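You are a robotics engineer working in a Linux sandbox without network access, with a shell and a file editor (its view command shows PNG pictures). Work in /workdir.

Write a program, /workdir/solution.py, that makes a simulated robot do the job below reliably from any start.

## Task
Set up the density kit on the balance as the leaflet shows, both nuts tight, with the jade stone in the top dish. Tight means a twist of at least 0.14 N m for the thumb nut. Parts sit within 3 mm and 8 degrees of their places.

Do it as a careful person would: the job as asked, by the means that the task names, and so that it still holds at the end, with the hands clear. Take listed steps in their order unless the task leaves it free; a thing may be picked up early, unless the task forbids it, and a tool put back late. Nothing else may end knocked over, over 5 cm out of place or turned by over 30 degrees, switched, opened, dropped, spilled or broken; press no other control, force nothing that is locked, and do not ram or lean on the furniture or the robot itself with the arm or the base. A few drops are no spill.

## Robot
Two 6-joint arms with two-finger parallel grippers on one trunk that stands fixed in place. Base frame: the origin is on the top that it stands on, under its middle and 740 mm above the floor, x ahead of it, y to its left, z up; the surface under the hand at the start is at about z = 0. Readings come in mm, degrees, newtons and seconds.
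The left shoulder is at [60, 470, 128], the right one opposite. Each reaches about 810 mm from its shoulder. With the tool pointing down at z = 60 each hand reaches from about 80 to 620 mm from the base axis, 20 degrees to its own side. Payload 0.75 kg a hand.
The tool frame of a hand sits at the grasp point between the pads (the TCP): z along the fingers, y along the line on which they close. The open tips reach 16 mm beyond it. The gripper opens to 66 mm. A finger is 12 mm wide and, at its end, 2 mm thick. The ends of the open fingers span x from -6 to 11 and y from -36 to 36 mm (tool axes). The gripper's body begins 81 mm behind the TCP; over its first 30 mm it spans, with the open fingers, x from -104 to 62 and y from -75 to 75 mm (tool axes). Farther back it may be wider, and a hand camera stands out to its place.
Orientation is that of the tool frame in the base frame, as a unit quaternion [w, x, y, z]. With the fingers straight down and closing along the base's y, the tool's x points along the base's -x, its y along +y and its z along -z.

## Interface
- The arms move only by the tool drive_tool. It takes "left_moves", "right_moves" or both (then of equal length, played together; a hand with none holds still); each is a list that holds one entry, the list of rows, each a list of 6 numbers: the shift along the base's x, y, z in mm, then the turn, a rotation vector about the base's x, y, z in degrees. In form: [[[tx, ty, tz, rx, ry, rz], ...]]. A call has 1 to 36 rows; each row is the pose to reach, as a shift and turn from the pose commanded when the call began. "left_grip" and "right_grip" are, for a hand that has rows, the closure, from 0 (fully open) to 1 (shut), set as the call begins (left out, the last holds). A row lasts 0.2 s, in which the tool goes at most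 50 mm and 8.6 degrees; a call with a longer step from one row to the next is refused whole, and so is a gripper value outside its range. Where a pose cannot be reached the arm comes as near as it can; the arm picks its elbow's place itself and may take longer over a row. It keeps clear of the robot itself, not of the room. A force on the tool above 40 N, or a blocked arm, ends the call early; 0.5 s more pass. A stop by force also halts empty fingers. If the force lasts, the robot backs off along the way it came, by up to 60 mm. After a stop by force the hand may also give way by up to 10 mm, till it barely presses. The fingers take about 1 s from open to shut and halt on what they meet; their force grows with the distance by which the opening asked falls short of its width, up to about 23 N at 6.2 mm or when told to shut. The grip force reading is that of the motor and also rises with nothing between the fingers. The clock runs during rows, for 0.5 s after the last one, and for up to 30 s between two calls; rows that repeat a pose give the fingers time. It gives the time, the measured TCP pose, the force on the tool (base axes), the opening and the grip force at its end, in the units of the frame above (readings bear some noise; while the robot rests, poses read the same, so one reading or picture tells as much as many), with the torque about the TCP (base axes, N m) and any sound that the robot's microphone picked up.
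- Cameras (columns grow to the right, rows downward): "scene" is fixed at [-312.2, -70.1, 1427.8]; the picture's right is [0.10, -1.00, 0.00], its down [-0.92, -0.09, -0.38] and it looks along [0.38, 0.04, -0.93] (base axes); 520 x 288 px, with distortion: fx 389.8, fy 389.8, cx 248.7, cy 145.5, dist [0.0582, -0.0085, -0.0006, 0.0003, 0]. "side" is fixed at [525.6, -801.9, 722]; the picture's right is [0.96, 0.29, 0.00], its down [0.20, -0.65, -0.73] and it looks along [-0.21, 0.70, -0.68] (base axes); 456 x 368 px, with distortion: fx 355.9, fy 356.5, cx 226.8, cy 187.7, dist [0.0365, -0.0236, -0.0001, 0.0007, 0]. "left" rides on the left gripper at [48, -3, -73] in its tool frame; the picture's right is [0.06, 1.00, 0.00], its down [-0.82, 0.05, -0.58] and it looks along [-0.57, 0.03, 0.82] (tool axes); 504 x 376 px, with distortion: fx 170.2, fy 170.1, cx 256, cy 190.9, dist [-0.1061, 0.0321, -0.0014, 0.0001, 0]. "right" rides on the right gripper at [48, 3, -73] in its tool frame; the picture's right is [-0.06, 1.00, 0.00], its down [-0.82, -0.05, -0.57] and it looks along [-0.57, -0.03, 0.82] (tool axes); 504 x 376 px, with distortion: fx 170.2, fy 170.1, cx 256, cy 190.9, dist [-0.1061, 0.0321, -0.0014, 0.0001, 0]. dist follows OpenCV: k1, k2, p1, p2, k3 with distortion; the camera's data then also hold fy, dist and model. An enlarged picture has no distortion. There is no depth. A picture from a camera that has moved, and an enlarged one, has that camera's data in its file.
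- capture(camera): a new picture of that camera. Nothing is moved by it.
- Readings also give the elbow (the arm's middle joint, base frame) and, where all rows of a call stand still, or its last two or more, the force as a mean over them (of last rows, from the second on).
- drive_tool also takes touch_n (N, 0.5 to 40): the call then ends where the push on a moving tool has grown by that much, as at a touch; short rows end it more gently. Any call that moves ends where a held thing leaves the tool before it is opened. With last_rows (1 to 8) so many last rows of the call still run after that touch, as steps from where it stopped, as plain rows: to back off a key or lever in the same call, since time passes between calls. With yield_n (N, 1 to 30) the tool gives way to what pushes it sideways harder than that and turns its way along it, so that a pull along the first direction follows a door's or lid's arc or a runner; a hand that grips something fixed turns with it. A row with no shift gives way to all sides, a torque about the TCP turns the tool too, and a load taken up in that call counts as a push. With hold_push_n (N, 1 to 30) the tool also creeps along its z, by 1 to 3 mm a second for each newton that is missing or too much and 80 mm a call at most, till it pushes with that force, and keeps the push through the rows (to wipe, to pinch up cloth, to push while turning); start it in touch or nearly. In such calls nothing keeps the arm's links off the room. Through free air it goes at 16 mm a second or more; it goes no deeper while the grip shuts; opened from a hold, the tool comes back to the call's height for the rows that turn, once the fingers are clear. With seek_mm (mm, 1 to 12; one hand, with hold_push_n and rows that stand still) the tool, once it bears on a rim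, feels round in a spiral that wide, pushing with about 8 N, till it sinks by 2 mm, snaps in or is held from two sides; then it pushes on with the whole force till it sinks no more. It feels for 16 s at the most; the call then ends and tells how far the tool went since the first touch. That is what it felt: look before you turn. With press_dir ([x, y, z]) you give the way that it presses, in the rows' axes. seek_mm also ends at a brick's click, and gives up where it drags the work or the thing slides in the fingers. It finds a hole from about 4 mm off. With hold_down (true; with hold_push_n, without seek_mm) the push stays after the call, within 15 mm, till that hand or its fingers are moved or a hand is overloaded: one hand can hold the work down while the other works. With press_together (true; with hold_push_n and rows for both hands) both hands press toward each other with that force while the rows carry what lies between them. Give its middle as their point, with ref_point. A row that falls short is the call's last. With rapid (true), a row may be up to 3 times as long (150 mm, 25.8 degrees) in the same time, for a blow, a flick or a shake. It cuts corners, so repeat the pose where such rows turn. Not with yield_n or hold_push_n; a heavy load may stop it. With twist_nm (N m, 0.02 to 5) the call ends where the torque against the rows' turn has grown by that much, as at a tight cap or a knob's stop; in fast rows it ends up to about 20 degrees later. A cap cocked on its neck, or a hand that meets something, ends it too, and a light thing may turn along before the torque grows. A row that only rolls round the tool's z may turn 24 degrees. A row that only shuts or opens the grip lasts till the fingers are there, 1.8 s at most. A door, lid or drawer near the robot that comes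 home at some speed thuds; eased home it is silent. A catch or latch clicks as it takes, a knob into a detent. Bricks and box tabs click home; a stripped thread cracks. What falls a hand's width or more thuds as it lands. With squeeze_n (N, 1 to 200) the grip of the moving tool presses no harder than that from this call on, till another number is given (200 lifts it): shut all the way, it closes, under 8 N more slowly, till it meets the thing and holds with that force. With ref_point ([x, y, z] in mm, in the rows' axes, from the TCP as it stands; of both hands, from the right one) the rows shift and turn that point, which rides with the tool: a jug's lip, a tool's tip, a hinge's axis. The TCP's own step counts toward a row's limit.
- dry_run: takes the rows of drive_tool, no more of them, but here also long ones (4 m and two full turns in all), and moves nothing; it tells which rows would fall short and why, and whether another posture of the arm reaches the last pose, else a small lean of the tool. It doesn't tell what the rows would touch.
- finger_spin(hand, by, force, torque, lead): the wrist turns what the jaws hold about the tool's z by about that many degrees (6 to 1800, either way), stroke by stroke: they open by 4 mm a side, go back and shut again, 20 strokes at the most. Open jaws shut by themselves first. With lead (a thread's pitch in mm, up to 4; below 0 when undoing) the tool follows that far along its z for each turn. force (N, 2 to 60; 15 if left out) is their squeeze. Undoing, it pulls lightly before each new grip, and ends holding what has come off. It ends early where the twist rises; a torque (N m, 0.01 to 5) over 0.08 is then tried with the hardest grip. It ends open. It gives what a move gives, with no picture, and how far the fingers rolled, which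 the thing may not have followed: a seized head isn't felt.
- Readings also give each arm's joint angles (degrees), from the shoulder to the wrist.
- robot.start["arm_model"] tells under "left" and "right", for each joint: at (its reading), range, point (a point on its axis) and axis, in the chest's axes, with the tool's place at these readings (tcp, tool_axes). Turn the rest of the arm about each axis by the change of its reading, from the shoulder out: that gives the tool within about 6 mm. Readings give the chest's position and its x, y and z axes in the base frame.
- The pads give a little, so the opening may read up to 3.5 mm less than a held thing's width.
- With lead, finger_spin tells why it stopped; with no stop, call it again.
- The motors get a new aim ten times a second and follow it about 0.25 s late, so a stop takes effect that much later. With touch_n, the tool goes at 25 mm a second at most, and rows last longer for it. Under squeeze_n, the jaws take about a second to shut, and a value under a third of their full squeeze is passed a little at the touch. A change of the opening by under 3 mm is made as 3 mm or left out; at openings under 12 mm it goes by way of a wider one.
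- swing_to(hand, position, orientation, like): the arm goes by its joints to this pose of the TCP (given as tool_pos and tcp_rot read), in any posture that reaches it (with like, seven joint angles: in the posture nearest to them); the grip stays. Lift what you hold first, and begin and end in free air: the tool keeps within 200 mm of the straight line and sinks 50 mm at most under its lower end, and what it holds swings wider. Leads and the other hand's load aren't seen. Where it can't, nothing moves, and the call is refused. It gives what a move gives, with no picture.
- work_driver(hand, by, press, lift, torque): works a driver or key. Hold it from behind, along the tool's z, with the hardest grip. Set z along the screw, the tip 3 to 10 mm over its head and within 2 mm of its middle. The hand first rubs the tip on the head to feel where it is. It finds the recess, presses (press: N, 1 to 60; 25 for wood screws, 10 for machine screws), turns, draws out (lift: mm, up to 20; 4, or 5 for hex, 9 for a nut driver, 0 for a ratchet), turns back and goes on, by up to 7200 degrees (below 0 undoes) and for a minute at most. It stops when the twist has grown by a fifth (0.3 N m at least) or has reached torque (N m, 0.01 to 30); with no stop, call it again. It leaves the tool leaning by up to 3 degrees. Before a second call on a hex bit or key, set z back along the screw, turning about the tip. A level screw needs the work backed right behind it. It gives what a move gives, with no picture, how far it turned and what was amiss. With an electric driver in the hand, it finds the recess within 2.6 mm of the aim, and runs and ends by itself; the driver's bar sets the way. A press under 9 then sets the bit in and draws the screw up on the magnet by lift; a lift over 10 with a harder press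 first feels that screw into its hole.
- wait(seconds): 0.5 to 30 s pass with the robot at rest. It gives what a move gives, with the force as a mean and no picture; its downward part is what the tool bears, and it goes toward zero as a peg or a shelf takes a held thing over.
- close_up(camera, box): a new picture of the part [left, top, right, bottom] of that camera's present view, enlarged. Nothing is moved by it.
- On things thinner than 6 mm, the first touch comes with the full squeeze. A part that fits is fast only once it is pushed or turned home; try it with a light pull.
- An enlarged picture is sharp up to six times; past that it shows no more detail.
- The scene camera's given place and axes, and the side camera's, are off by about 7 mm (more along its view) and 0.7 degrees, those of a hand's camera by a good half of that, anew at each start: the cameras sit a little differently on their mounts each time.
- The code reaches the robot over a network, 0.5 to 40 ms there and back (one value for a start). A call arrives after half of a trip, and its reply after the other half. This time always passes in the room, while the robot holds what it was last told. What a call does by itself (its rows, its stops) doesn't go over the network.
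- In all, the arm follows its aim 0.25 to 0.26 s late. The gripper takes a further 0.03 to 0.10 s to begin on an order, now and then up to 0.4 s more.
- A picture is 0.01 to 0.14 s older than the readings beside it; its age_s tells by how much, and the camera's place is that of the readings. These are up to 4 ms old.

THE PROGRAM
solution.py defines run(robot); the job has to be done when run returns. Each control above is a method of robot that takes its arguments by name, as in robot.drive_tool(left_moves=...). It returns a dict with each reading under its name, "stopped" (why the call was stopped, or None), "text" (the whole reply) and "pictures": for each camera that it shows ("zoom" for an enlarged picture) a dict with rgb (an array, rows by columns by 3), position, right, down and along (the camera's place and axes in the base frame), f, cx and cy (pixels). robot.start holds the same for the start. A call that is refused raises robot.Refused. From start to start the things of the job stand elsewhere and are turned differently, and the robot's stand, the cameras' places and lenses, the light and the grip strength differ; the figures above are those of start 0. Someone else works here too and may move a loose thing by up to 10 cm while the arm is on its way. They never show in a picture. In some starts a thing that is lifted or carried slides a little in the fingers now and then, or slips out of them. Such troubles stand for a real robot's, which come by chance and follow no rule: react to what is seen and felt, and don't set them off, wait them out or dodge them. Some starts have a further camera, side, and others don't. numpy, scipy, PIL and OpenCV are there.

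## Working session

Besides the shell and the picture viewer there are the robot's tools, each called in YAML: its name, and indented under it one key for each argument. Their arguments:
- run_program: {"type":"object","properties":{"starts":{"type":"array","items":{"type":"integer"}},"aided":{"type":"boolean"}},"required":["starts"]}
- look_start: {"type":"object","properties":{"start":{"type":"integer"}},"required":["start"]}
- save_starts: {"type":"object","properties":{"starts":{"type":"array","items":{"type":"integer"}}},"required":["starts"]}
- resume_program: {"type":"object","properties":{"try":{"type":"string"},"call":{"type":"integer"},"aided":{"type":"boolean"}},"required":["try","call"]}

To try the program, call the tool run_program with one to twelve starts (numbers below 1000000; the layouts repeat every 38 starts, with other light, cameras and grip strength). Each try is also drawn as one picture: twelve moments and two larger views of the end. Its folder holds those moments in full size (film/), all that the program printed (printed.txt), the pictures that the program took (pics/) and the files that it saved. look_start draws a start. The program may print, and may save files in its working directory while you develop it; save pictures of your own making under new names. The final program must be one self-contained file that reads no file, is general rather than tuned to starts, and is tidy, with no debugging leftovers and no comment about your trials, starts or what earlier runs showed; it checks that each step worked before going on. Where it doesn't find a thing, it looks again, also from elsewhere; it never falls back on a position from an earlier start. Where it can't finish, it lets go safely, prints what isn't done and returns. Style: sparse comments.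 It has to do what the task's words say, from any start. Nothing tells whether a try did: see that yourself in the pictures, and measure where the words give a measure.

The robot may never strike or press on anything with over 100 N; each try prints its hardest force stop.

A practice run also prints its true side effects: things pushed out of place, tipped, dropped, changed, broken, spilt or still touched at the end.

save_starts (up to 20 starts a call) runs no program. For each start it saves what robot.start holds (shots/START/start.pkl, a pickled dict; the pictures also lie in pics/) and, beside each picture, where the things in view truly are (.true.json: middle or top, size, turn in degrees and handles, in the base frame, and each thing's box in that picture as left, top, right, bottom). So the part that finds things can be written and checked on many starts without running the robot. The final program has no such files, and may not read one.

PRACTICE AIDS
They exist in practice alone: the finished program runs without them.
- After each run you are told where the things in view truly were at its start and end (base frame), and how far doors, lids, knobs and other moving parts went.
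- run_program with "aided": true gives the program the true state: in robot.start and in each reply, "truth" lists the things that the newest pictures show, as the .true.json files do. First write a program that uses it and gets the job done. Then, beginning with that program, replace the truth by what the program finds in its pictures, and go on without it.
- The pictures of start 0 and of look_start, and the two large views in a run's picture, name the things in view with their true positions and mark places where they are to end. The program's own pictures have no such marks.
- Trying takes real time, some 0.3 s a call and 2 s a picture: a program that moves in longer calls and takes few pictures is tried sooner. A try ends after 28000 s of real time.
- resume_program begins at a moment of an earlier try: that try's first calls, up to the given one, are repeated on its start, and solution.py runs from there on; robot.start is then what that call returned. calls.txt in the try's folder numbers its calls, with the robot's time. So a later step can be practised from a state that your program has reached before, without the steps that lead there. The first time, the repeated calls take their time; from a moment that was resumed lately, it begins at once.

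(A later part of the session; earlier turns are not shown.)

```bash
cd /workdir; cat src/a_kin.py src/b_vision.py src/c_models.py
```

```text
from types import SimpleNamespace

import cv2
import numpy as np
from scipy.spatial import ConvexHull
from scipy.spatial.transform import Rotation

# ---------------------------------------------------------------- poses (4x4, mm and degrees)
UP = np.array([0.0, 0.0, 1.0])


def unit(v):
    v = np.asarray(v, float)
    return v / np.maximum(np.linalg.norm(v, axis=-1, keepdims=True), 1e-12)


def norm(v):
    return float(np.linalg.norm(v))


def wrap(a, period=360.0):
    return (a + period / 2) % period - period / 2


def pose(p=(0, 0, 0), R=None):
    T = np.eye(4)
    T[:3, 3] = p
    if R is not None:
        T[:3, :3] = R
    return T


def shift(x=0.0, y=0.0, z=0.0):
    return pose((x, y, z))


def raised(T, height):
    return shift(z=height) @ T


def turn(v):
    return pose(R=cv2.Rodrigues(np.radians(np.asarray(v, float)))[0])


def _axis_turn(a, i, j):
    c, s = np.cos(np.radians(a)), np.sin(np.radians(a))
    T = np.eye(4)
    T[i, i] = T[j, j] = c
    T[j, i], T[i, j] = s, -s
    return T


def rx(a):
    return _axis_turn(a, 1, 2)


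def ry(a):
    return _axis_turn(a, 2, 0)


def rz(a):
    return _axis_turn(a, 0, 1)


def inv(T):
    return pose(-T[:3, :3].T @ T[:3, 3], T[:3, :3].T)


def apply(T, P):
    return np.asarray(P, float) @ T[:3, :3].T + T[:3, 3]


def rotvec(T):
    return Rotation.from_matrix(T[:3, :3]).as_rotvec(degrees=True)


def diff(A, B):
    """Shift and turn, in the outer frame, that take pose B to pose A."""
    return np.r_[A[:3, 3] - B[:3, 3], rotvec(A[:3, :3] @ B[:3, :3].T)]


def moved(T, d):
    return pose(T[:3, 3] + d[:3], turn(d[3:])[:3, :3] @ T[:3, :3])


def yaw_of(T):
    return float(np.degrees(np.arctan2(T[1, 0] - T[0, 1], T[0, 0] + T[1, 1])))


def angle(a, b):
    return float(np.degrees(np.arccos(np.clip(unit(a) @ unit(b), -1, 1))))


def from_quat(p, q):
    return pose(p, Rotation.from_quat([q[1], q[2], q[3], q[0]]).as_matrix())


def to_quat(T):
    x, y, z, w = Rotation.from_matrix(T[:3, :3]).as_quat()
    return [float(w), float(x), float(y), float(z)]


# ---------------------------------------------------------------- the arms' geometry
UPPER, FORE, HAND = (59.55, 0, 300.0), 300.0, 199.7
Q_LOW = np.array([-175, -104, 2, -175, -105, -175.0])
Q_HIGH = np.array([175, 70, 178, 175, 126, 175.0])


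def chain(base, q):
    """Frames of the six joints and of the TCP."""
    out, T = [], pose(base)
    for step in (rz(q[0]), ry(q[1]), pose(UPPER) @ ry(q[2]), shift(z=FORE) @ rz(q[3]), ry(q[4]), rz(q[5]),
                 shift(z=HAND)):
        T = T @ step
        out.append(T)
    return out


def fk(base, q):
    return chain(base, q)[-1]


def jacobian(base, q):
    """TCP shift (mm) and turn (degrees) for one degree of each joint."""
    F = chain(base, q)
    axes = np.array([F[j][:3, k] for j, k in enumerate((2, 1, 1, 2, 1, 2))])
    arms = F[6][:3, 3] - np.array([f[:3, 3] for f in F[:6]])
    return np.vstack([np.radians(np.cross(axes, arms)).T, axes.T])


def ik(base, T, near=None):
    """Elbow-up joint angles for a TCP pose, or None out of reach."""
    w = T[:3, 3] - HAND * T[:3, 2] - base
    up, r, d = np.hypot(UPPER[0], UPPER[2]), np.hypot(w[0], w[1]), norm(w)
    if not 60 < d < up + FORE - 0.2:
        return None
    inner = np.degrees(np.arccos((up * up + d * d - FORE * FORE) / (2 * up * d)))
    bend = 180 - np.degrees(np.arccos((up * up + FORE * FORE - d * d) / (2 * up * FORE)))
    crook = np.degrees(np.arctan2(UPPER[0], UPPER[2]))
    q1 = np.degrees(np.arctan2(w[1], w[0]))
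    q2 = np.degrees(np.arctan2(r, w[2])) - inner - crook
    q3 = bend + crook
    M = (rz(q1) @ ry(q2 + q3))[:3, :3].T @ T[:3, :3]
    q5 = np.degrees(np.arccos(np.clip(M[2, 2], -1, 1)))
    q4 = np.degrees(np.arctan2(M[1, 2], M[0, 2]))
    q6 = np.degrees(np.arctan2(M[2, 1], -M[2, 0]))
    q = np.array([q1, q2, q3, q4, q5, q6])
    if near is not None:
        if near[4] < 0:
            q[3:] = q4 + 180, -q5, q6 + 180
        q[[3, 5]] = near[[3, 5]] + wrap(q[[3, 5]] - near[[3, 5]])
    return q


# ---------------------------------------------------------------- solid models
class Shape:
    """Edges to match in pictures, and convex solids that hide things and take up room."""

    def __init__(self, clear=False):
        self.rows, self.cones, self.solids, self.corners, self.count_edges = [], [], [], [], 0
        self.clear, self._edges, self._skin = clear, None, None

    def count(self, length):
        return max(3, int(round(length / 0.8)))

    def _add(self, P, D, A, B, ds, w):
        n = len(P)
        cols = [np.broadcast_to(np.asarray(c, float), (n, 3)) for c in (P, D, A, B)]
        self.rows.append(np.hstack(cols + [np.full((n, 3), (ds, w, self.count_edges))]))
        self.count_edges += 1

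    def line(self, a, b, n1, n2=None, w=1.0):
        a, b = np.asarray(a, float), np.asarray(b, float)
        n = self.count(norm(b - a))
        P = a + np.outer((np.arange(n) + 0.5) / n, b - a)
        self._add(P, unit(b - a), n1, n1 if n2 is None else n2, norm(b - a) / n, w)

    def loop(self, corners, normal=UP, w=1.0):
        for a, b in zip(corners, np.roll(corners, -1, axis=0)):
            self.line(a, b, normal, w=w)

    def circle(self, T, r, z, n1=(0, 1), n2=None, w=1.0, arc=(0, 360)):
        """A circle round T's z; the faces' normals are given as (outward, upward)."""
        span = np.radians(arc[1] - arc[0])
        n = max(self.count(span * r), int(span * 6))
        a = np.radians(arc[0]) + span * (np.arange(n) + 0.5) / n
        R = T[:3, :3]
        out = np.c_[np.cos(a), np.sin(a)] @ R[:, :2].T
        A, B = (m[0] * out + m[1] * R[:, 2] for m in (n1, n1 if n2 is None else n2))
        self._add(T[:3, 3] + r * out + z * R[:, 2], np.cross(R[:, 2], out), A, B, span * r / n, w)

    def lathe(self, profile, T=np.eye(4), w=1.0, skip=()):
        """A turned body; the profile of (radius, height) runs up the outside and in over the top."""
        p = np.asarray(profile, float)
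        d = unit(np.diff(p, axis=0))
        N = np.c_[d[:, 1], -d[:, 0]]
        bore, floor = p[p[:, 1] == p[:, 1].max()][-1, 0], p[-1, 1]
        for i, (r, z) in enumerate(p):
            if r > 0 and i not in skip:
                self.circle(T, r, z, N[max(i - 1, 0)], N[min(i, len(N) - 1)], w)
        for (r0, z0), (r1, z1) in zip(p[:-1], p[1:]):
            if z1 - z0 > 0.05:
                if z1 - z0 > 1.6:
                    self.cones.append((T, r0, z0, r1, z1, w, self.count(z1 - z0)))
                for low, high, hole in ((z0, min(z1, floor), 0), (max(z0, floor), z1, bore)):
                    if high > low:
                        self.rod(min(r0, r1), low, high, T, hole)

    def rod(self, r, z0, z1, T=np.eye(4), bore=0.0):
        self.solids.append(('rod', inv(T), r, z0, z1, bore))
        a = np.linspace(0, 2 * np.pi, 4 + min(int(1.3 * r), 28), endpoint=False)
        for k, (x, y) in enumerate(r * np.c_[np.cos(a), np.sin(a)]):
            self._trace(*apply(T, [(x, y, z0), (x, y, z1)]), 12 if k % 3 == 0 else 1e4)

    def _trace(self, a, b, gap):
        self.corners.append(np.linspace(a, b, 2 + int(norm(b - a) / gap)))

    def hull(self, points, w=1.0, solid=True, keep=None):
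        """A convex body. keep(a, b) picks the edges that show."""
        P = np.asarray(points, float)
        H = ConvexHull(P)
        if solid:
            self.solids.append(('hull', np.unique(H.equations.round(6), axis=0), P))
        found = []
        for i, near in enumerate(H.neighbors):
            for j in near[near > i]:
                if H.equations[i, :3] @ H.equations[j, :3] < 0.999:
                    found.append((*sorted(set(H.simplices[i]) & set(H.simplices[j])), i, j))
        for a, b, i, j in sorted(found):
            if solid:
                self._trace(P[a], P[b], max(5.0, norm(P[a] - P[b]) / 30))
            if w and (keep is None or keep(P[a], P[b])):
                self.line(P[a], P[b], H.equations[i, :3], H.equations[j, :3], w)

    def box(self, xs, ys, zs, **more):
        self.hull([(x, y, z) for x in xs for y in ys for z in zs], **more)

    def edges(self, eye):
        """Rows of point, tangent, two face normals, spacing, weight and edge number, as seen from eye."""
        if self._edges is None:
            self._edges = np.vstack(self.rows) if self.rows else np.zeros((0, 15))
        out = [self._edges]
        for k, (T, r0, z0, r1, z1, w, n) in enumerate(self.cones):
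            e = apply(inv(T), eye)
            reach = r0 + (r1 - r0) * (e[2] - z0) / (z1 - z0)
            half = np.arccos(np.clip(reach / max(np.hypot(e[0], e[1]), 1e-6), -1, 1))
            for s in (0, 1):
                a = np.arctan2(e[1], e[0]) + (2 * s - 1) * half
                A, B = apply(T, [[r * np.cos(a), r * np.sin(a), z] for r, z in ((r0, z0), (r1, z1))])
                P = A + np.outer((np.arange(n) + 0.5) / n, B - A)
                v = unit(eye - P)
                tail = (norm(B - A) / n, w * (0.2 < half < 2.9), self.count_edges + 2 * k + s)
                out.append(np.hstack([P, np.tile(unit(B - A), (n, 1)), v, -v, np.tile(tail, (n, 1))]))
        return np.vstack(out)

    def hides(self, P, eye, inset=0.12):
        """Whether the sight lines from the points to the eye pass through a solid."""
        hit = np.zeros(len(P), bool)
        V = eye - P
        low, high = self.skin()[1:]
        to = (low + high) / 2 - P
        t = np.clip((to * V).sum(1) / (V * V).sum(1), 0, 1)
        if self.clear or not (np.linalg.norm(to - t[:, None] * V, axis=1) < norm(high - low) / 2).any():
            return hit
        with np.errstate(divide='ignore', invalid='ignore'):
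            for s in self.solids:
                if s[0] == 'hull':
                    rate = V @ s[1][:, :3].T
                    t = -(P @ s[1][:, :3].T + s[1][:, 3] + inset) / np.where(rate == 0, 1e-12, rate)
                    lo = np.where(rate < 0, t, 0).max(1)
                    hi = np.where(rate >= 0, t, 1).min(1)
                else:
                    p, v = apply(s[1], P), V @ s[1][:3, :3].T + 1e-9
                    a, b = (v[:, :2] ** 2).sum(1), (p[:, :2] * v[:, :2]).sum(1)
                    root = np.sqrt(b * b - a * ((p[:, :2] ** 2).sum(1) - (s[2] - inset) ** 2))
                    t0, t1 = (s[3] + inset - p[:, 2]) / v[:, 2], (s[4] - inset - p[:, 2]) / v[:, 2]
                    lo = np.maximum((-b - root) / a, np.minimum(t0, t1))
                    hi = np.minimum((-b + root) / a, np.maximum(t0, t1))
                    if s[5]:
                        wide = [np.hypot(*(p + t[:, None] * v)[:, :2].T) for t in (np.maximum(lo, 0), np.minimum(hi, 1))]
                        hi = np.where(np.maximum(*wide) < s[5] + abs(inset), lo, hi)
                hit |= np.maximum(lo, 0) < np.minimum(hi, 1)
        return hit

    def skin(self):
        """Points along the solids' edges, and the corners of the box round them."""
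        if self._skin is None:
            P = np.unique(np.vstack(self.corners).round(2), axis=0)
            self._skin = P, P.min(0), P.max(0)
        return self._skin

    def distance(self, P, limit):
        """About how near the points come to the solids, up to the limit."""
        low, high = self.skin()[1:]
        P = P[((P > low - limit) & (P < high + limit)).all(1)]
        if not len(P):
            return limit
        d = np.full(len(P), float(limit))
        for s in self.solids:
            if s[0] == 'hull':
                d = np.minimum(d, (P @ s[1][:, :3].T + s[1][:, 3]).max(1))
            else:
                p = apply(s[1], P)
                r = np.hypot(p[:, 0], p[:, 1])
                side = np.maximum(r - s[2], s[5] - r) if s[5] else r - s[2]
                end = np.maximum(s[3] - p[:, 2], p[:, 2] - s[4])
                d = np.minimum(d, np.where((side > 0) & (end > 0), np.hypot(side, end), np.maximum(side, end)))
        return float(d.min())


def gap(a, A, b, B, limit):
    """The room between the shapes a and b at the poses A and B, up to the limit."""
    (Pa, a0, a1), (Pb, b0, b1) = a.skin(), b.skin()
    if norm(apply(A, (a0 + a1) / 2) - apply(B, (b0 + b1) / 2)) > (norm(a1 - a0) + norm(b1 - b0)) / 2 + limit:
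        return limit
    T = inv(B) @ A
    return min(b.distance(apply(T, Pa), limit), a.distance(apply(inv(T), Pb), limit))


# ---------------------------------------------------------------- pictures
class Picture:
    def __init__(self, data):
        self.rgb = np.ascontiguousarray(data['rgb'])
        self.h, self.w = self.rgb.shape[:2]
        self.f = np.array([data['f'], data.get('fy', data['f'])])
        self.c = np.array([data['cx'], data['cy']])
        self.dist = np.array(data.get('dist', np.zeros(5)), float)
        U, _, Vt = np.linalg.svd(np.c_[data['right'], data['down'], data['along']])
        self.given = pose(data['position'], U @ Vt)
        # The square root evens out the grain between light and dark parts.
        self.img = cv2.GaussianBlur(np.sqrt(self.rgb.astype(np.float32) + 12) * 22, (0, 0), 0.6)
        self.grain = max(0.25, float(np.median(np.abs(np.diff(self.img[::3], axis=1)))))
        self._slopes = {}

    def project(self, P):
        """Pixels of points given in the camera's frame."""
        z = np.maximum(P[..., 2], 1e-3)
        x, y = np.clip(P[..., 0] / z, -9, 9), np.clip(P[..., 1] / z, -9, 9)
        if self.dist.any():
            k1, k2, p1, p2, k3 = self.dist
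            r2 = np.minimum(x * x + y * y, 5.0 if k2 >= 0 else 1.5)
            g = 1 + r2 * (k1 + r2 * (k2 + r2 * k3))
            x, y = x * g + 2 * p1 * x * y + p2 * (r2 + 2 * x * x), y * g + p1 * (r2 + 2 * y * y) + 2 * p2 * x * y
        return np.stack([x, y], -1) * self.f + self.c

    def inside(self, u, margin=3):
        return ((u > margin) & (u < np.array([self.w, self.h]) - 1 - margin)).all(-1)

    def pick(self, img, u):
        flat = np.asarray(u, np.float32).reshape(u.shape[0], -1, 2)
        return cv2.remap(img, flat, None, cv2.INTER_LINEAR, borderMode=cv2.BORDER_REPLICATE)

    def slopes(self, blur):
        """How surely an edge runs through each pixel, for normals in 12 directions."""
        if blur not in self._slopes:
            g = cv2.GaussianBlur(self.img, (0, 0), 0.9)
            gx, gy = (cv2.Sobel(g, cv2.CV_32F, i, 1 - i, ksize=3) / 8 for i in (1, 0))
            xx, xy, yy = (cv2.GaussianBlur(m.mean(2), (0, 0), 0.8) for m in (gx * gx, gx * gy, gy * gy))
            total = xx + yy + (0.7 * self.grain) ** 2
            maps = []
            for a in np.radians(np.arange(12) * 30.0):
                m = np.maximum((xx - yy) * np.cos(a) + 2 * xy * np.sin(a), 0) / total
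                m = m * m * (0.5 + 0.5 * total / (total + 9))
                if blur:
                    m = cv2.GaussianBlur(cv2.dilate(m, np.ones((2 * blur + 1,) * 2, np.uint8)), (0, 0), 0.6 * blur)
                maps.append(m - 0.5 * cv2.blur(m, (25 + 8 * blur,) * 2))
            self._slopes[blur] = np.array(maps)
        return self._slopes[blur]


def outline(pic, shape, T, others=(), spacing=4.0):
< truncated lines 372-394 >
...f edges_near(pic, o, reach, most=5):
    """For each outline point: offsets and strengths of the picture's edges along its normal."""
    d = np.arange(-reach - 1.5, reach + 1.51, 0.5)
    along = np.array([-2.0, -1.0, 0.0, 1.0, 2.0])
    u = (o.u[:, None, None] + d[:, None, None] * o.n[:, None, None] + along[:, None] * o.t[:, None, None])
    strip = pic.pick(pic.img, u).reshape(len(o.u), len(d), len(along), 3).mean(2)
    g = np.sqrt(((strip[:, 3:] + strip[:, 2:-1] - strip[:, 1:-2] - strip[:, :-3]) ** 2).mean(2)) / 2
    left, mid, right = g[:, :-2], g[:, 1:-1], g[:, 2:]
    peak = np.where((mid > left) & (mid >= right), mid, 0)
    at = d[2:-3] + 0.25 + 0.25 * (right - left) / np.maximum(2 * mid - left - right, 1e-6)
    top = np.argsort(-peak, axis=1)[:, :most]
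    at, peak = np.take_along_axis(at, top, 1), np.take_along_axis(peak, top, 1)
    sure = peak ** 3 / (peak ** 3 + (1.3 * pic.grain) ** 3)
    sure = sure * (0.45 + 0.55 * peak / (peak + 6))
    return np.where(peak > 0, at, 0), sure * pic.inside(o.u[:, None] + at[..., None] * o.n[:, None], 1)


def twist(x):
    return pose(x[:3], turn(x[3:])[:3, :3])


def untwist(T):
    return np.r_[T[:3, 3], rotvec(T)]


def pixel_rates(pic, T, o):
    """Shift of the outline along its normals for a small twist of the shape in its own frame."""
    P = apply(T, o.X)
    G = np.stack([((pic.project(P + 0.01 * T[:3, k]) - o.u) * o.n).sum(1) for k in range(3)], 1) / 0.01
    return np.hstack([G, np.radians(np.cross(o.X, G))])


def solve_edges(J, at, sure, w, info, mean, spreads):
    """Annealed robust fit of the parameters x, so that J x meets the edges; info and mean are the prior."""
    x = np.zeros(J.shape[1])
    for s in spreads:
        p = sure * np.exp(-0.5 * ((at - (J @ x)[:, None]) / s) ** 2)
        total = p.sum(1)
        target = (p * at).sum(1) / np.maximum(total, 1e-9)
        weight = w * total / (total + 0.25) / (s * s + 0.3)
        H = J.T @ (J * weight[:, None])
        x = np.linalg.solve(H + info, J.T @ (weight * target) + info @ mean)
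    return x, H, total, target


def group_outline(pic, group, T, others, spacing=4.0):
    """The outline of several (shape, pose) that move as one, in the group's frame."""
    placed = [(s, T @ L) for s, L in group]
    parts = []
    for k, (s, L) in enumerate(group):
        o = outline(pic, s, T @ L, placed[:k] + placed[k + 1:] + list(others), spacing)
        o.X, o.edge, o.part = apply(L, o.X), o.edge + 1000 * k, np.full(len(o.w), k)
        parts.append(vars(o))
    return SimpleNamespace(**{key: np.concatenate([p[key] for p in parts]) for key in parts[0]})


def candidates(pic, o, T, cov, keep=5, limit=12000):
    """Twists within the prior at which the outline lies best on edges."""
    if len(o.w) > 220:
        i = np.linspace(0, len(o.w) - 1, 220).astype(int)
        o = SimpleNamespace(**{k: v[i] for k, v in vars(o).items()})
    J, L = pixel_rates(pic, T, o), np.linalg.cholesky(cov + 1e-9 * np.eye(6))
    value, V = np.linalg.eigh(L.T @ J.T @ J @ L / len(J))
    px = np.sqrt(np.maximum(value, 1e-12))
    for blur in (0, 1, 2, 3, 5, 8):
        step = 1.0 + 0.9 * blur
        half = np.round(2.8 * px / step).astype(int)
        if np.prod(2.0 * half + 1) < 2.5 * limit:
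            break
    if not half.any():
        return [np.zeros(6)], blur
    half = np.minimum(half, 30)
    Z = np.stack(np.meshgrid(*[np.arange(-h, h + 1) * step / s for h, s in zip(half, px)]), -1).reshape(-1, 6)
    Z = Z[(Z ** 2).sum(1) < 11]
    x = Z @ (L @ V).T
    maps = pic.slopes(blur)
    way = np.round(np.degrees(np.arctan2(o.n[:, 1], o.n[:, 0])) / 15).astype(int) % 12
    score = np.empty(len(x))
    for a in range(0, len(x), 1500):
        R = T[:3, :3] @ Rotation.from_rotvec(x[a:a + 1500, 3:], degrees=True).as_matrix()
        P = o.X @ R.transpose(0, 2, 1) + apply(T, x[a:a + 1500, :3])[:, None]
        u = np.round(pic.project(P.astype(np.float32))).astype(int)
        got = maps[way, np.clip(u[..., 1], 0, pic.h - 1), np.clip(u[..., 0], 0, pic.w - 1)]
        score[a:a + 1500] = np.where(pic.inside(u, 1), got, 0.05) @ o.w / o.w.sum()
    score -= 0.003 * (Z ** 2).sum(1)
    out = []
    for _ in range(keep):
        b = int(score.argmax())
        if out and score[b] < 0.55 * top:
            break
        top = score[b] if not out else top
        out.append(x[b])
        score[np.linalg.norm((Z - Z[b]) * px, axis=1) < 2.2 * step] = -9
    return out, blur


def refine(views, group, T0, info, x0, spread):
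    """Fit the group's pose to the edges in views, each a (picture, camera's pose, hiding shapes)."""
    T = T0 @ twist(x0)
    for spreads in ([spread, spread, 0.7 * spread], [0.6 * spread + 0.3, 1.1, 0.9], [0.9, 0.7, 0.6, 0.6]):
        rows = []
        for pic, C, others in views:
            o = group_outline(pic, group, inv(C) @ T, [(s, inv(C) @ S) for s, S in others])
            if len(o.w) > 2:
                crowd = np.bincount(o.edge)[o.edge]
                rows.append((pixel_rates(pic, inv(C) @ T, o), *edges_near(pic, o, np.ceil(2.2 * spreads[0] + 1)),
                             o.w, 1 / (1 + crowd / 12)))
        if sum(len(r[0]) for r in rows) < 6:
            return None
        J, at, sure, w, share = (np.concatenate(c) for c in zip(*rows))
        x, H, total, target = solve_edges(J, at, sure, w * share, info, untwist(inv(T) @ T0), spreads)
        T = T @ twist(x)
    met = (sure * np.exp(-0.5 * ((at - (J @ x)[:, None]) / 0.75) ** 2)).max(1)
    off = untwist(inv(T0) @ T)
    return SimpleNamespace(T=T, H=H, score=float(met @ (w * share) / (w @ share)), count=len(w),
                           odd=float(off @ info @ off))


def fit(views, group, T0, cov, keep=4):
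    """Search the first view for the group near the pose T0, then refine in all."""
    pic, C, others = views[0]
    o = group_outline(pic, group, inv(C) @ T0, [(s, inv(C) @ S) for s, S in others])
    if len(o.w) < 8:
        return None
    starts, blur = candidates(pic, o, inv(C) @ T0, cov, keep)
    info = np.linalg.inv(cov + 1e-6 * np.eye(6))
    fits = [f for f in (refine(views, group, T0, info, x, 1.5 + 0.9 * blur) for x in starts) if f]
    return max(fits, key=lambda f: f.score - 0.004 * f.odd, default=None)


def adjoint(T):
    """Turns a twist in the frame T into the same motion in the outer frame."""
    R, (x, y, z) = T[:3, :3], np.radians(T[:3, 3])
    return np.block([[R, np.array([[0, -z, y], [z, 0, -x], [-y, x, 0]]) @ R], [np.zeros((3, 3)), R]])


def spread(*s):
    return np.diag(np.square(np.asarray(s, float)))


# ---------------------------------------------------------------- the kit (origins at the feet)
def turned(*profile, clear=False, **more):
    s = Shape(clear)
    s.lathe(profile, **more)
    return s


def rectangle(x, y, z, a, b=None):
    return [(x + i * a, y + j * (b or a), z) for i, j in ((-1, -1), (1, -1), (1, 1), (-1, 1))]


def balance_shape():
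    """The origin lies under the pin and the display faces -y."""
    s = Shape()
    knee, low = np.array([-74, 41.5]), np.array([-112, 19.6])
    s.hull([(x, y, z) for x in (-100, 100) for y, z in ((72, 3.8), (72, 41.5), knee, low, (-112, 3.8))])
    for y in (-58, 58):
        s.loop(rectangle(0, y, 41.5, 20.5, 4.6))
    s.lathe([(9, 41.5), (9, 52), (8, 53), (0, 53)])
    s.hull([p for a, z in ((6, 53), (6, 62.8), (4.8, 64)) for p in rectangle(0, 0, z, a)])
    d = unit(low - knee)
    s.loop([(x, *(knee + t * d)) for x, t in ((-90, 3.7), (90, 3.7), (90, 38.5), (-90, 38.5))], (0, d[1], -d[0]))
    return s


def frame_shape():
    s = Shape()
    for k in (-1, 1):
        s.box((k * 10.9, k * 92), (-8.8, 8.8), (0, 12), keep=lambda a, b: max(abs(a[0]), abs(b[0])) > 20)
        s.lathe([(5, 12), (5, 128.6), (4.6, 129), (2.4, 129), (2.4, 150.3), (1.7, 151), (0, 151)], shift(k * 50))
        s.lathe([(3.5, 12), (3.5, 22), (2.5, 23), (0, 23)], shift(k * 79.7))
        for z, n in ((0, (0, -1)), (12, (0, 1))):
            s.circle(rz(90 - 90 * k), 14, z, (1, 0), n, arc=(39, 141))
    s.rod(14, 0, 12)
    s.loop(rectangle(0, 0, 12, 6.2))
    return s


def bridge_shape():
    s = Shape()
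    s.box((-20, 20), (-54.3, 54.3), (34.2, 39), keep=lambda a, b: a[1] != b[1])
    for k in (-1, 1):
        s.box((-20, 20), (k * 54.3, k * 62), (0, 39), keep=lambda a, b: max(abs(a[1]), abs(b[1])) > 60 or min(a[2], b[2]) < 1)
        s.lathe([(8.8, 39), (8.8, 55), (0, 55)], shift(0, k * 43.1))
        s.loop(rectangle(0, k * 43.1, 55, 4.2))
    s.lathe([(31, 34.2), (31, 45), (28, 45), (27, 44), (27, 39)], skip=(4,))
    return s


def post_shape():
    s = Shape()
    s.box((-4, 4), (-4, 4), (0, 78), keep=lambda a, b: not (a[1] == b[1] == 4 and a[2] == b[2] == 78))
    s.box((-4, 4), (4, 21.1), (70, 78), keep=lambda a, b: a[1] != b[1])
    s.lathe([(5.6, 70), (5.6, 78), (3.3, 78), (3.3, 70)], shift(0, 25), skip=(3,))
    return s


def bar_shape():
    s = Shape()
    s.box((-64, 64), (-16, 16), (0, 10))
    for x, r in ((-50, 2.9), (0, 11.6), (50, 2.9)):
        s.circle(shift(x), r, 10)
    return s


def hanger_shape():
    s = turned((15, 102), (15, 111.5), (14.3, 112.2), (4, 112.2), (4, 118.2), (3.2, 119), (0, 119))
    s.lathe([(8.8, 0), (8.8, 7), (0, 7)])
    s.lathe([(1.4, 7), (1.4, 94), (0, 94)], skip=(0, 1))
    return s


def holder_shape():
    s = Shape()
    s.box((-85, 85), (-30, 30), (0, 19.6))
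    s.box((-30, 85), (18.5, 30), (19.6, 120.5))
    s.box((-30, 85), (-26, 30), (120.5, 128))
    s.loop(rectangle(-64.2, -10, 19.6, 4.4))
    return s


def leaflet_shape():
    """The origin lies under the middle of the lower edge and the sheet leans back along +y."""
    s = Shape()
    s.hull([(x, y, z) for x in (-210, 210) for y, z in ((0, 0), (170, 265), (193, 0))], w=0)
    s.loop([(-210, 0, 1), (210, 0, 1), (210, 170, 265), (-210, 170, 265)], unit((0, -265, 170)))
    return s


def gripper_shapes():
    body = Shape()
    for xs, y, zs in (((-27, 27), 75, (-115, -81)), ((-35, 32), 32, (-215, -115)), ((-106, -30), 24, (-135, -80)),
                      ((27, 66), 17, (-102, -62))):
        body.box(xs, (-y, y), zs, w=0)
    cuts = ((-1.5, 9.5, 2, 16.1), (-7, 12.5, 10, 0), (-22, 24, 40, -48), (-22, 24, 42, -81))
    fingers = {k: Shape() for k in (-1, 1)}
    for k, finger in fingers.items():
        finger.hull([(x, k * y, z) for x0, x1, thick, z in cuts for x in (x0, x1) for y in (0, thick)], w=0)
    return body, fingers


def fingertips_shape(width):
    """The fingers' edges that the hand's camera sees, in the tool's frame."""
    s = Shape(clear=True)
    a, b = np.array([9.015, 0.132, 16.127]), np.array([-0.974, -0.142, 15.322])
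    da, db = np.array([0.181, 0.496, -1]), np.array([-0.367, 0.103, -1])
    for k in (-1, 1):
        for ends in ((a + 0.06 * (b - a), b + 0.06 * (a - b)), (a + da / 2, a + 30 * da), (b + db / 2, b + 45 * db)):
            s.line(*((np.array(ends) + (0, width / 2, 0)) * (1, k, 1)), (1, 0, -1), (-1, 0, 1))
    s.rod(1, -1, 0)
    return s


def room_shapes():
    """The table, the left wall, the wall ahead, the camera mast and the arms' feet."""
    table, mast, feet = Shape(), Shape(), Shape()
    table.box((-300, 900), (-800, 800), (-50, 0), w=0)
    walls = Shape()
    walls.box((-300, 900), (600, 700), (0, 900), w=0)
    walls.box((730, 900), (-800, 600), (0, 900), w=0)
    mast.rod(50, 0, 60)
    mast.rod(32, 60, 800)
    for y in (-470, 470):
        feet.rod(108, 0, 25, shift(60, y))
        feet.rod(72, 25, 170, shift(60, y))
    return table, walls, mast, feet


def grasp(point, floor, azimuth, tilt):
    """The tool's pose with the point between its pads and its tips at the height floor or above.

    The tool points toward the azimuth as it tilts, with its camera on the low side."""
    t = np.radians(abs(tilt))
    depth = np.clip((point[2] - floor - 5.5 * np.sin(t)) / np.cos(t), 2.6, 12)
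    height = max(point[2], floor + 5.5 * np.sin(t) + depth * np.cos(t))
    return shift(point[0], point[1], height) @ rz(azimuth) @ ry(180 - tilt) @ shift(-4, 0, depth - 16)


TILTS = (-35, -20, -10, 0, 10, 20, 30, 40, 50)


def round_grips(width, height, floor, best=15, tilts=TILTS):
    return [(grasp((0, 0, height), floor, 0, t), width, ((t - best) / 35) ** 2) for t in tilts]


def frame_grips():
    return [(grasp((50, 0, 116), 0, a + skew, t), 10, ((t - 10) / 35) ** 2 + abs(skew) / 20)
            for a in (-90, 90) for skew in (-25, 0, 25) for t in TILTS[:-1]]


def bridge_grips():
    return [(grasp((0, -43, 37), 26, a, t), 40, ((t - 15) / 35) ** 2 + (a < 0)) for a in (90, -90) for t in TILTS]


def bar_grips():
    return [(grasp((x, 0, 5), 1.5, 0, t), 32, ((t - 15) / 35) ** 2 + abs(x + 20) / 40)
            for x in (-20, 0) for t in TILTS]


def post_grips():
    """By the head, to stand the post up."""
    return [(grasp((0, 0, 68), 0, a, t), 8, ((t - 20) / 35) ** 2 + 2 * (a < 0)) for a in (90, -90) for t in TILTS]


def lying_post_grips():
    """Across the shaft, to take it from the table."""
    return [(shift(z=z) @ rz(side) @ ry(90) @ rz(flip) @ ry(-t) @ shift(-4, 0, -13.4 - abs(t) / 30), 8,
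             abs(t) / 25 + abs(z - 24) / 20)
            for side in (0, 90, 180, 270) for flip in (0, 180) for t in (-25, 0, 15, 30) for z in (24, 44)]


def kind(shape, period, grips=()):
    """A period of 0 marks a round thing, else it is the turn after which the thing looks the same."""
    return SimpleNamespace(shape=shape, period=period, grips=list(grips))


KINDS = {
    'balance': kind(balance_shape(), 360),
    'holder': kind(holder_shape(), 360),
    'leaflet': kind(leaflet_shape(), 360),
    'collar': kind(turned((20, 0), (20, 9), (9.6, 9), (9.6, 0)), 0,
                   round_grips(40, 4.5, 1.5)),
    'frame': kind(frame_shape(), 180, frame_grips()),
    'weight': kind(turned((12, 0), (12, 12), (5, 12), (4, 11), (4, 0), skip=(4,)), 0,
                   round_grips(24, 6.5, 2)),
    'bridge': kind(bridge_shape(), 180, bridge_grips()),
    'beaker': kind(turned((26, 0), (26, 70), (24, 70), clear=True), 0, round_grips(52, 55, 0, 15, TILTS + (-5, 5, 15))),
    'post': kind(post_shape(), 360, post_grips()),
    'thermometer': kind(turned((2.3, 0), (2.3, 68), (4.9, 68), (4.9, 83.2), (4.1, 84), (0, 84), skip=(1,)), 0,
                        round_grips(10, 77, 70.5, 25)),
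    'bar': kind(bar_shape(), 180, bar_grips()),
    'nut': kind(turned((7, 0), (7, 4), (11, 4), (11, 12.4), (10.4, 13), (2.85, 13), (2.85, 0), skip=(6,)), 0,
                round_grips(22, 8.5, 2.5, 0, (-10, 0, 6, 12, 18, 24, 30, 37))),
    'hanger': kind(hanger_shape(), 0, round_grips(30, 107.5, 103.5, 25, TILTS + (58,))),
    'dish': kind(turned((9.8, 0), (9.8, 7), (15.8, 8), (17, 9.2), (17, 16.4), (16.4, 17), (15.5, 17), (14, 15.5),
                        (14, 12), skip=(8,)), 0, round_grips(34, 13, 6, 25, TILTS + (58,))),
    'jade': kind(turned((10.5, 0), (10.5, 6), (9.2, 10), (6, 12.9), (0, 14), skip=(1, 2, 3)), 0,
                 round_grips(21, 6, 3, 10)),
}
BODY, FINGERS = gripper_shapes()
ROOM = room_shapes()
```

```bash
cd /workdir; sed -n 215,245p src/b_vision.py; cat src/d_belief.py src/e_arm.py
```

```text
            self._slopes[blur] = np.array(maps)
        return self._slopes[blur]


def outline(pic, shape, T, others=(), spacing=4.0):
    """Visible edge points of a shape whose pose in the camera's frame is T; others are (shape, pose)."""
    eye = inv(T)[:3, 3]
    E = shape.edges(eye)
    v = unit(eye - E[:, :3])
    f1, f2 = (v * E[:, 6:9]).sum(1), (v * E[:, 9:12]).sum(1)
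    P = apply(T, E[:, :3])
    u = pic.project(P)
    t = (pic.project(apply(T, E[:, :3] + 0.05 * E[:, 3:6])) - u) / 0.05
    speed = np.linalg.norm(t, axis=1)
    ok = (np.maximum(f1, f2) > 0.03) & (P[:, 2] > 15) & pic.inside(u) & (E[:, 13] > 0)
    run = np.cumsum(speed * E[:, 12] * ok) / spacing
    i = np.flatnonzero(ok & (np.diff(np.floor(run), prepend=-1) > 0))
    i = i[~shape.hides(E[i, :3], eye)]
    for other, S in others:
        if len(i):
            i = i[~other.hides(apply(inv(S), P[i]), inv(S)[:3, 3], -0.6)]
    t = unit(t[i])
    weight = E[i, 13] * np.where(np.minimum(f1, f2)[i] < 0, 1.0, 0.7)
    return SimpleNamespace(index=i, X=E[i, :3], u=u[i], t=t, n=np.c_[-t[:, 1], t[:, 0]], w=weight,
                           edge=E[i, 14].astype(int), scale=pic.f[0] / P[i, 2])


def edges_near(pic, o, reach, most=5):
    """For each outline point: offsets and strengths of the picture's edges along its normal."""
    d = np.arange(-reach - 1.5, reach + 1.51, 0.5)
    along = np.array([-2.0, -1.0, 0.0, 1.0, 2.0])


# ---------------------------------------------------------------- what is known: one Kalman filter over a tree of poses
class Belief:
    def __init__(self):
        self.P, self.nodes = np.zeros((0, 0)), []

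    def claim(self, cov):
        n = len(self.P)
        self.P = np.pad(self.P, (0, 6))
        self.P[n:, n:] = cov
        return slice(n, n + 6)

    def between(self, node, base):
        """How the state's errors twist the node, in its own frame, against the base."""
        return adjoint(inv(node.pose)) @ (node.rates() - (base.rates() if base else 0))

    def doubt(self, node, base=None):
        J = self.between(node, base)
        return J @ self.P @ J.T

    def learn(self, J, H, pull):
        """Take in a measurement of J times the error, with the information H and the information vector pull."""
        PJ = self.P @ J.T
        K = PJ @ np.linalg.inv(np.eye(len(H)) + H @ J @ PJ)
        self.P -= K @ H @ PJ.T
        self.P = (self.P + self.P.T) / 2
        step = K @ pull
        for node in self.nodes:
            node.nudge(step)

    def pin(self, node, base, wanted, sigma):
        """Take in that the node stands at the pose wanted on the base."""
        H = np.linalg.inv(spread(*sigma))
        self.learn(self.between(node, base), H, H @ untwist(inv(node.on(base)) @ wanted))

    def rewrite(self, slot, J):
        A = np.eye(len(self.P))
        A[slot] = J
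        self.P = A @ self.P @ A.T

    def blur(self, slot, cov, keep=1.0):
        self.P[slot] *= keep
        self.P[:, slot] *= keep
        self.P[slot, slot] += cov


class Node:
    def __init__(self, belief, parent, local, cov):
        self.belief, self.parent, self.local, self.slot = belief, parent, local, belief.claim(cov)
        belief.nodes.append(self)

    @property
    def pose(self):
        return self.parent.pose @ self.local if self.parent else self.local

    def on(self, base):
        return inv(base.pose) @ self.pose if base else self.pose

    def rates(self):
        J = self.parent.rates() if self.parent else np.zeros((6, len(self.belief.P)))
        J[:, self.slot] += adjoint(self.pose)
        return J

    def nudge(self, step):
        self.local = self.local @ twist(step[self.slot])

    def hang_on(self, parent):
        self.belief.rewrite(self.slot, self.belief.between(self, parent))
        self.parent, self.local = parent, self.on(parent)

    def put(self, parent, local, cov):
        self.parent, self.local = parent, local
        self.belief.blur(self.slot, cov, 0.0)

    def loosen(self, cov):
        self.belief.blur(self.slot, cov)


class Thing(Node):
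    def __init__(self, belief, name):
        super().__init__(belief, None, np.eye(4), np.eye(6))
        self.name, self.kind = name, KINDS[name]
        self.shape, self.found, self.done = self.kind.shape, False, False

    def turns(self):
        """The turns that leave it looking the same."""
        return [rz(a) for a in range(0, 360, self.kind.period or 15)]

    def relabel(self, S):
        J = np.zeros((6, len(self.belief.P)))
        J[:, self.slot] = adjoint(inv(S))
        self.belief.rewrite(self.slot, J)
        self.local = self.local @ S

    def rides_on(self, node):
        return self.parent is node or isinstance(self.parent, Thing) and self.parent.rides_on(node)


class Hand:
    """The tool's true pose: the joints as read, with fixed offsets and some play that changes with the posture."""
    PLAY = spread(0.06, 0.12, 0.15, 0.15, 0.2, 0.12)

    def __init__(self, belief, base, q):
        self.belief, self.base, self.q = belief, base, q
        J = jacobian(base, q)[:3]
        self.slot = belief.claim(np.linalg.inv(np.eye(6) / 1.9 ** 2 + J.T @ J / 12 ** 2))
        self.play_slot = belief.claim(self.PLAY)
        self.offset, self.play = np.zeros(6), np.zeros(6)
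        self.nudge(np.zeros(len(belief.P)))
        belief.nodes.append(self)

    @property
    def error(self):
        return self.offset + self.play

    def rates(self):
        J = np.zeros((6, len(self.belief.P)))
        J[:, self.slot] = J[:, self.play_slot] = adjoint(pose(self.pose[:3, 3])) @ jacobian(self.base, self.q + self.error)
        return J

    def nudge(self, step):
        self.offset, self.play = self.offset + step[self.slot], self.play + step[self.play_slot]
        self.pose = fk(self.base, self.q + self.error)

    def read(self, q):
        keep = np.exp(-(norm(q - self.q) + 0.15) / 45)
        self.belief.blur(self.play_slot, (1 - keep * keep) * self.PLAY, keep)
        self.q, self.play = q, keep * self.play
        self.pose = fk(self.base, q + self.error)


# ---------------------------------------------------------------- driving the soft arms
class Trouble(Exception):
    pass


def gravity(base, q):
    """The torques (N m) that the arm's own weight puts on its joints."""
    F = chain(base, q)
    torque = np.zeros(6)
    for k, centre, mass in ((1, (30, 0, 210), 0.8), (2, (0, 0, 105), 0.32), (3, (0, 0, -50), 0.41),
                            (4, (0, 0, 45), 0.12), (5, (-12, 0, 100), 0.75)):
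        for j in range(1, k + 1):
            (x, y, _), axis = apply(F[k], centre) - F[j][:3, 3], F[j][:3, (2, 1, 1, 2, 1, 2)[j]]
            torque[j] += 0.00981 * mass * (x * axis[1] - y * axis[0])
    return torque


class Lag:
    """How far each joint's aim has to lead it, learnt from every free move.

    Each joint has a constant, a sag, friction, friction under load and a passing drift. The last six numbers tell how
    far the pose that the robot holds as commanded lies off the one reckoned here."""
    DRIFT = np.array([0.09, 0.1, 0.13, 0.1, 0.12, 0.1])

    def __init__(self, base):
        self.base = base
        self.x = np.r_[0.05, 0, 0.17, 0, 0, 0, -0.186, 0.64, 0.072, 0, -0.05, -0.06, 0.125, 0.08, 0,
                       0, -0.4, 0.1, 0, 0, -0.05, -0.55, 0.18, 0, 0, 0, 0, 0.11, 0, 0, 0, 0, 4, 0, -0.7, 0]
        sags = 0, 0.025, 0.025, 0.15, 0.2, 0
        self.P = spread(*np.ravel([(0.05, s, 0.08, s / 2, d) for s, d in zip(sags, self.DRIFT)]), 3, 3, 4, 0.6, 0.7, 0.3)

    def terms(self, q, way):
        H, K = np.zeros((6, 36)), np.linalg.pinv(jacobian(self.base, q), 1e-3)
        for j, load in enumerate(gravity(self.base, q)):
            H[j, 5 * j:5 * j + 5] = 1, load, way[j], way[j] * abs(load), 1
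        H[:, 30:] = -np.c_[K[:, :3], K[:, 3:] @ fk(self.base, q)[:3, :3]]
        return H

    def lead(self, q, way):
        return self.terms(q, way) @ self.x

    def fade(self, index, keep, sigma):
        self.x[index] *= keep
        self.P[index] *= keep
        self.P[:, index] *= keep
        self.P[index, index] += np.square(sigma)

    def learn(self, q, way, seen):
        self.fade(np.arange(4, 30, 5), 0.7, 0.71 * self.DRIFT)
        self.fade(np.arange(0, 30, 5), 0.99, 0.012)
        for h, lag in zip(self.terms(q, way)[way != 0], seen[way != 0]):
            doubt = h @ self.P @ h + 0.11 ** 2
            doubt = max(doubt, (lag - h @ self.x) ** 2 / 9)
            gain = self.P @ h / doubt
            self.x += gain * (lag - h @ self.x)
            self.P -= np.outer(gain, h @ self.P)

    def restart(self):
        self.fade(np.arange(30, 36), 0, (1.5, 1.5, 2, 0.3, 0.3, 0.3))


class Arm:
    def __init__(self, robot, belief, side):
        self.robot, self.side, self.sign = robot, side, 1 if side == 'left' else -1
        self.base = np.array([60, 470 * self.sign, 128.0])
        self.reply, self.width = robot.start, robot.start[side + '_grip_width']
        self.aim = self.read_pose(robot.start)
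        self.hand = Hand(belief, self.base, ik(self.base, self.aim))
        self.lag, self.held = Lag(self.base), None
        self.wide = Picture(robot.start['pictures'][side])
        self.camera = Node(belief, self.hand, inv(self.aim) @ self.wide.given, spread(3, 3, 6, 0.4, 0.4, 0.4))

    def read_pose(self, reply):
        return from_quat(reply[self.side + '_tool_pos'], reply[self.side + '_tcp_rot'])

    @property
    def q(self):
        """The joints' true angles, as far as they are known."""
        return self.hand.q + self.hand.error

    def take(self, reply):
        if self.side + '_tool_pos' not in reply:
            return
        self.reply, self.width = reply, reply[self.side + '_grip_width']
        q = ik(self.base, self.read_pose(reply), self.hand.q)
        if q is None:
            q = np.array(reply[self.side + '_joint angles'])[[0, 1, 3, 4, 5, 6]]
            q[[0, 3, 5]] *= -self.sign
        self.hand.read(q)

    def joints(self, T):
        return ik(self.base, T, self.q)

    def aim_for(self, q, way):
        read = q - self.hand.error
        read = read + self.lag.lead(read, way)
        read[2] = max(read[2], 17)
        return fk(self.base, np.clip(read, Q_LOW, Q_HIGH))

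    def send(self, aims, **options):
        """Play the commanded poses, in as few calls as the tool allows; gives the reason for a stop."""
        aims = list(aims)
        for _ in range(40):
            rows, last = [], np.zeros(6)
            while aims and len(rows) < 36 and norm(last[3:]) < 140:
                row = diff(aims[0], self.aim)
                share = max(norm(row[:3] - last[:3]) / 48, norm(row[3:] - last[3:]) / 8.3)
                if share > 1:
                    row = last + (row - last) / np.ceil(share)
                else:
                    aims.pop(0)
                rows.append(row)
                last = row
            reply = self.robot.drive_tool(**{self.side + '_moves': [np.round(rows, 4).tolist()]}, **options)
            self.aim = moved(self.aim, last)
            self.take(reply)
            if reply['stopped']:
                self.aim = self.read_pose(reply)
                self.lag.restart()
                return reply['stopped']
            if not aims:
                break
        return None

    def follow(self, path, pace=1.0, free=True, rest=2, **options):
        """Run through the true joint angles of the path, leading each joint by its lag."""
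        path = np.array([self.q] + list(path))
        poses = [fk(self.base, q) for q in path]
        steps = [diff(b, a) for a, b in zip(poses, poses[1:])]
        length = np.r_[0, np.cumsum([max(norm(d[:3]) / 36, norm(d[3:]) / 7.2, np.abs(dq).max() / 7.2, 1e-6) / pace
                                     for d, dq in zip(steps, np.diff(path, axis=0))])]
        n = max(1, int(np.ceil(length[-1] + min(length[-1], 2.5) - 0.3)))
        speed = np.minimum(np.minimum(np.arange(n) + 1.0, 0.7 * (n - np.arange(n))), 3)
        at = np.r_[0, np.cumsum(speed)] / speed.sum() * length[-1]
        points = np.array([np.interp(at, length, column) for column in path.T]).T
        idle = np.ptp(path, axis=0) < 0.04
        aims, way = [], np.zeros(6)
        for before, q in zip(points, points[1:]):
            way = np.where(idle, 0, np.where(np.abs(q - before) > 0.002, np.sign(q - before), way))
            if not aims:
                aims.append(self.aim_for(before, 0.6 * way))
            aims.append(self.aim_for(q, way))
        return self.arrive(aims + aims[-1:] * rest, way * (np.abs(path[-1] - path[0]) > 0.3) * free, **options)

    def arrive(self, aims, way, **options):
        stopped = self.send(aims, **options)
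        q = self.hand.q
        if way.any() and not stopped:
            self.lag.learn(q, way, ik(self.base, self.aim, q) - q)
        return stopped

    def hop(self, T, rise, free=True):
        """Up and down again onto the pose T, so that each joint comes in from the same side every time."""
        high, low = self.line(raised(T, rise))[-1], self.line(T)[-1]
        way = np.where(low - high < -0.05, -1.0, 1.0)
        back = high - way * np.maximum(np.array([0.3, 0, 0, 0.5, 0.3, 0.5]) - np.abs(low - high), 0)
        down = [self.aim_for(high + share * (low - high), way) for share in (0, 0, 0.35, 0.65, 0.87, 1, 1)]
        return self.arrive([self.aim_for(back, -way)] * 3 + down, way * free)

    def line(self, T, start=None):
        """Joint angles along the straight way of the tool to the pose T."""
        start = self.hand.pose if start is None else start
        d = diff(T, start)
        n = int(max(norm(d[:3]) / 12, norm(d[3:]) / 5)) + 1
        path = [self.joints(moved(start, d * (i + 1) / n)) for i in range(n)]
        if any(q is None for q in path):
            raise Trouble('the %s arm does not reach that far' % self.side)
        return path

    def relax(self):
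        """Take the push off whatever the tool bears on."""
        self.send([self.aim_for(self.q, np.zeros(6))] * 2)

    def grip(self, width, **options):
        self.send([self.aim], **{self.side + '_grip': float(np.clip(1 - width / 66, 0, 1))}, **options)

    def gripper(self, T=None, width=None):
        T, half = self.hand.pose if T is None else T, (self.width if width is None else width) / 2
        return [(BODY, T)] + [(FINGERS[k], T @ shift(y=k * half)) for k in (-1, 1)]
```

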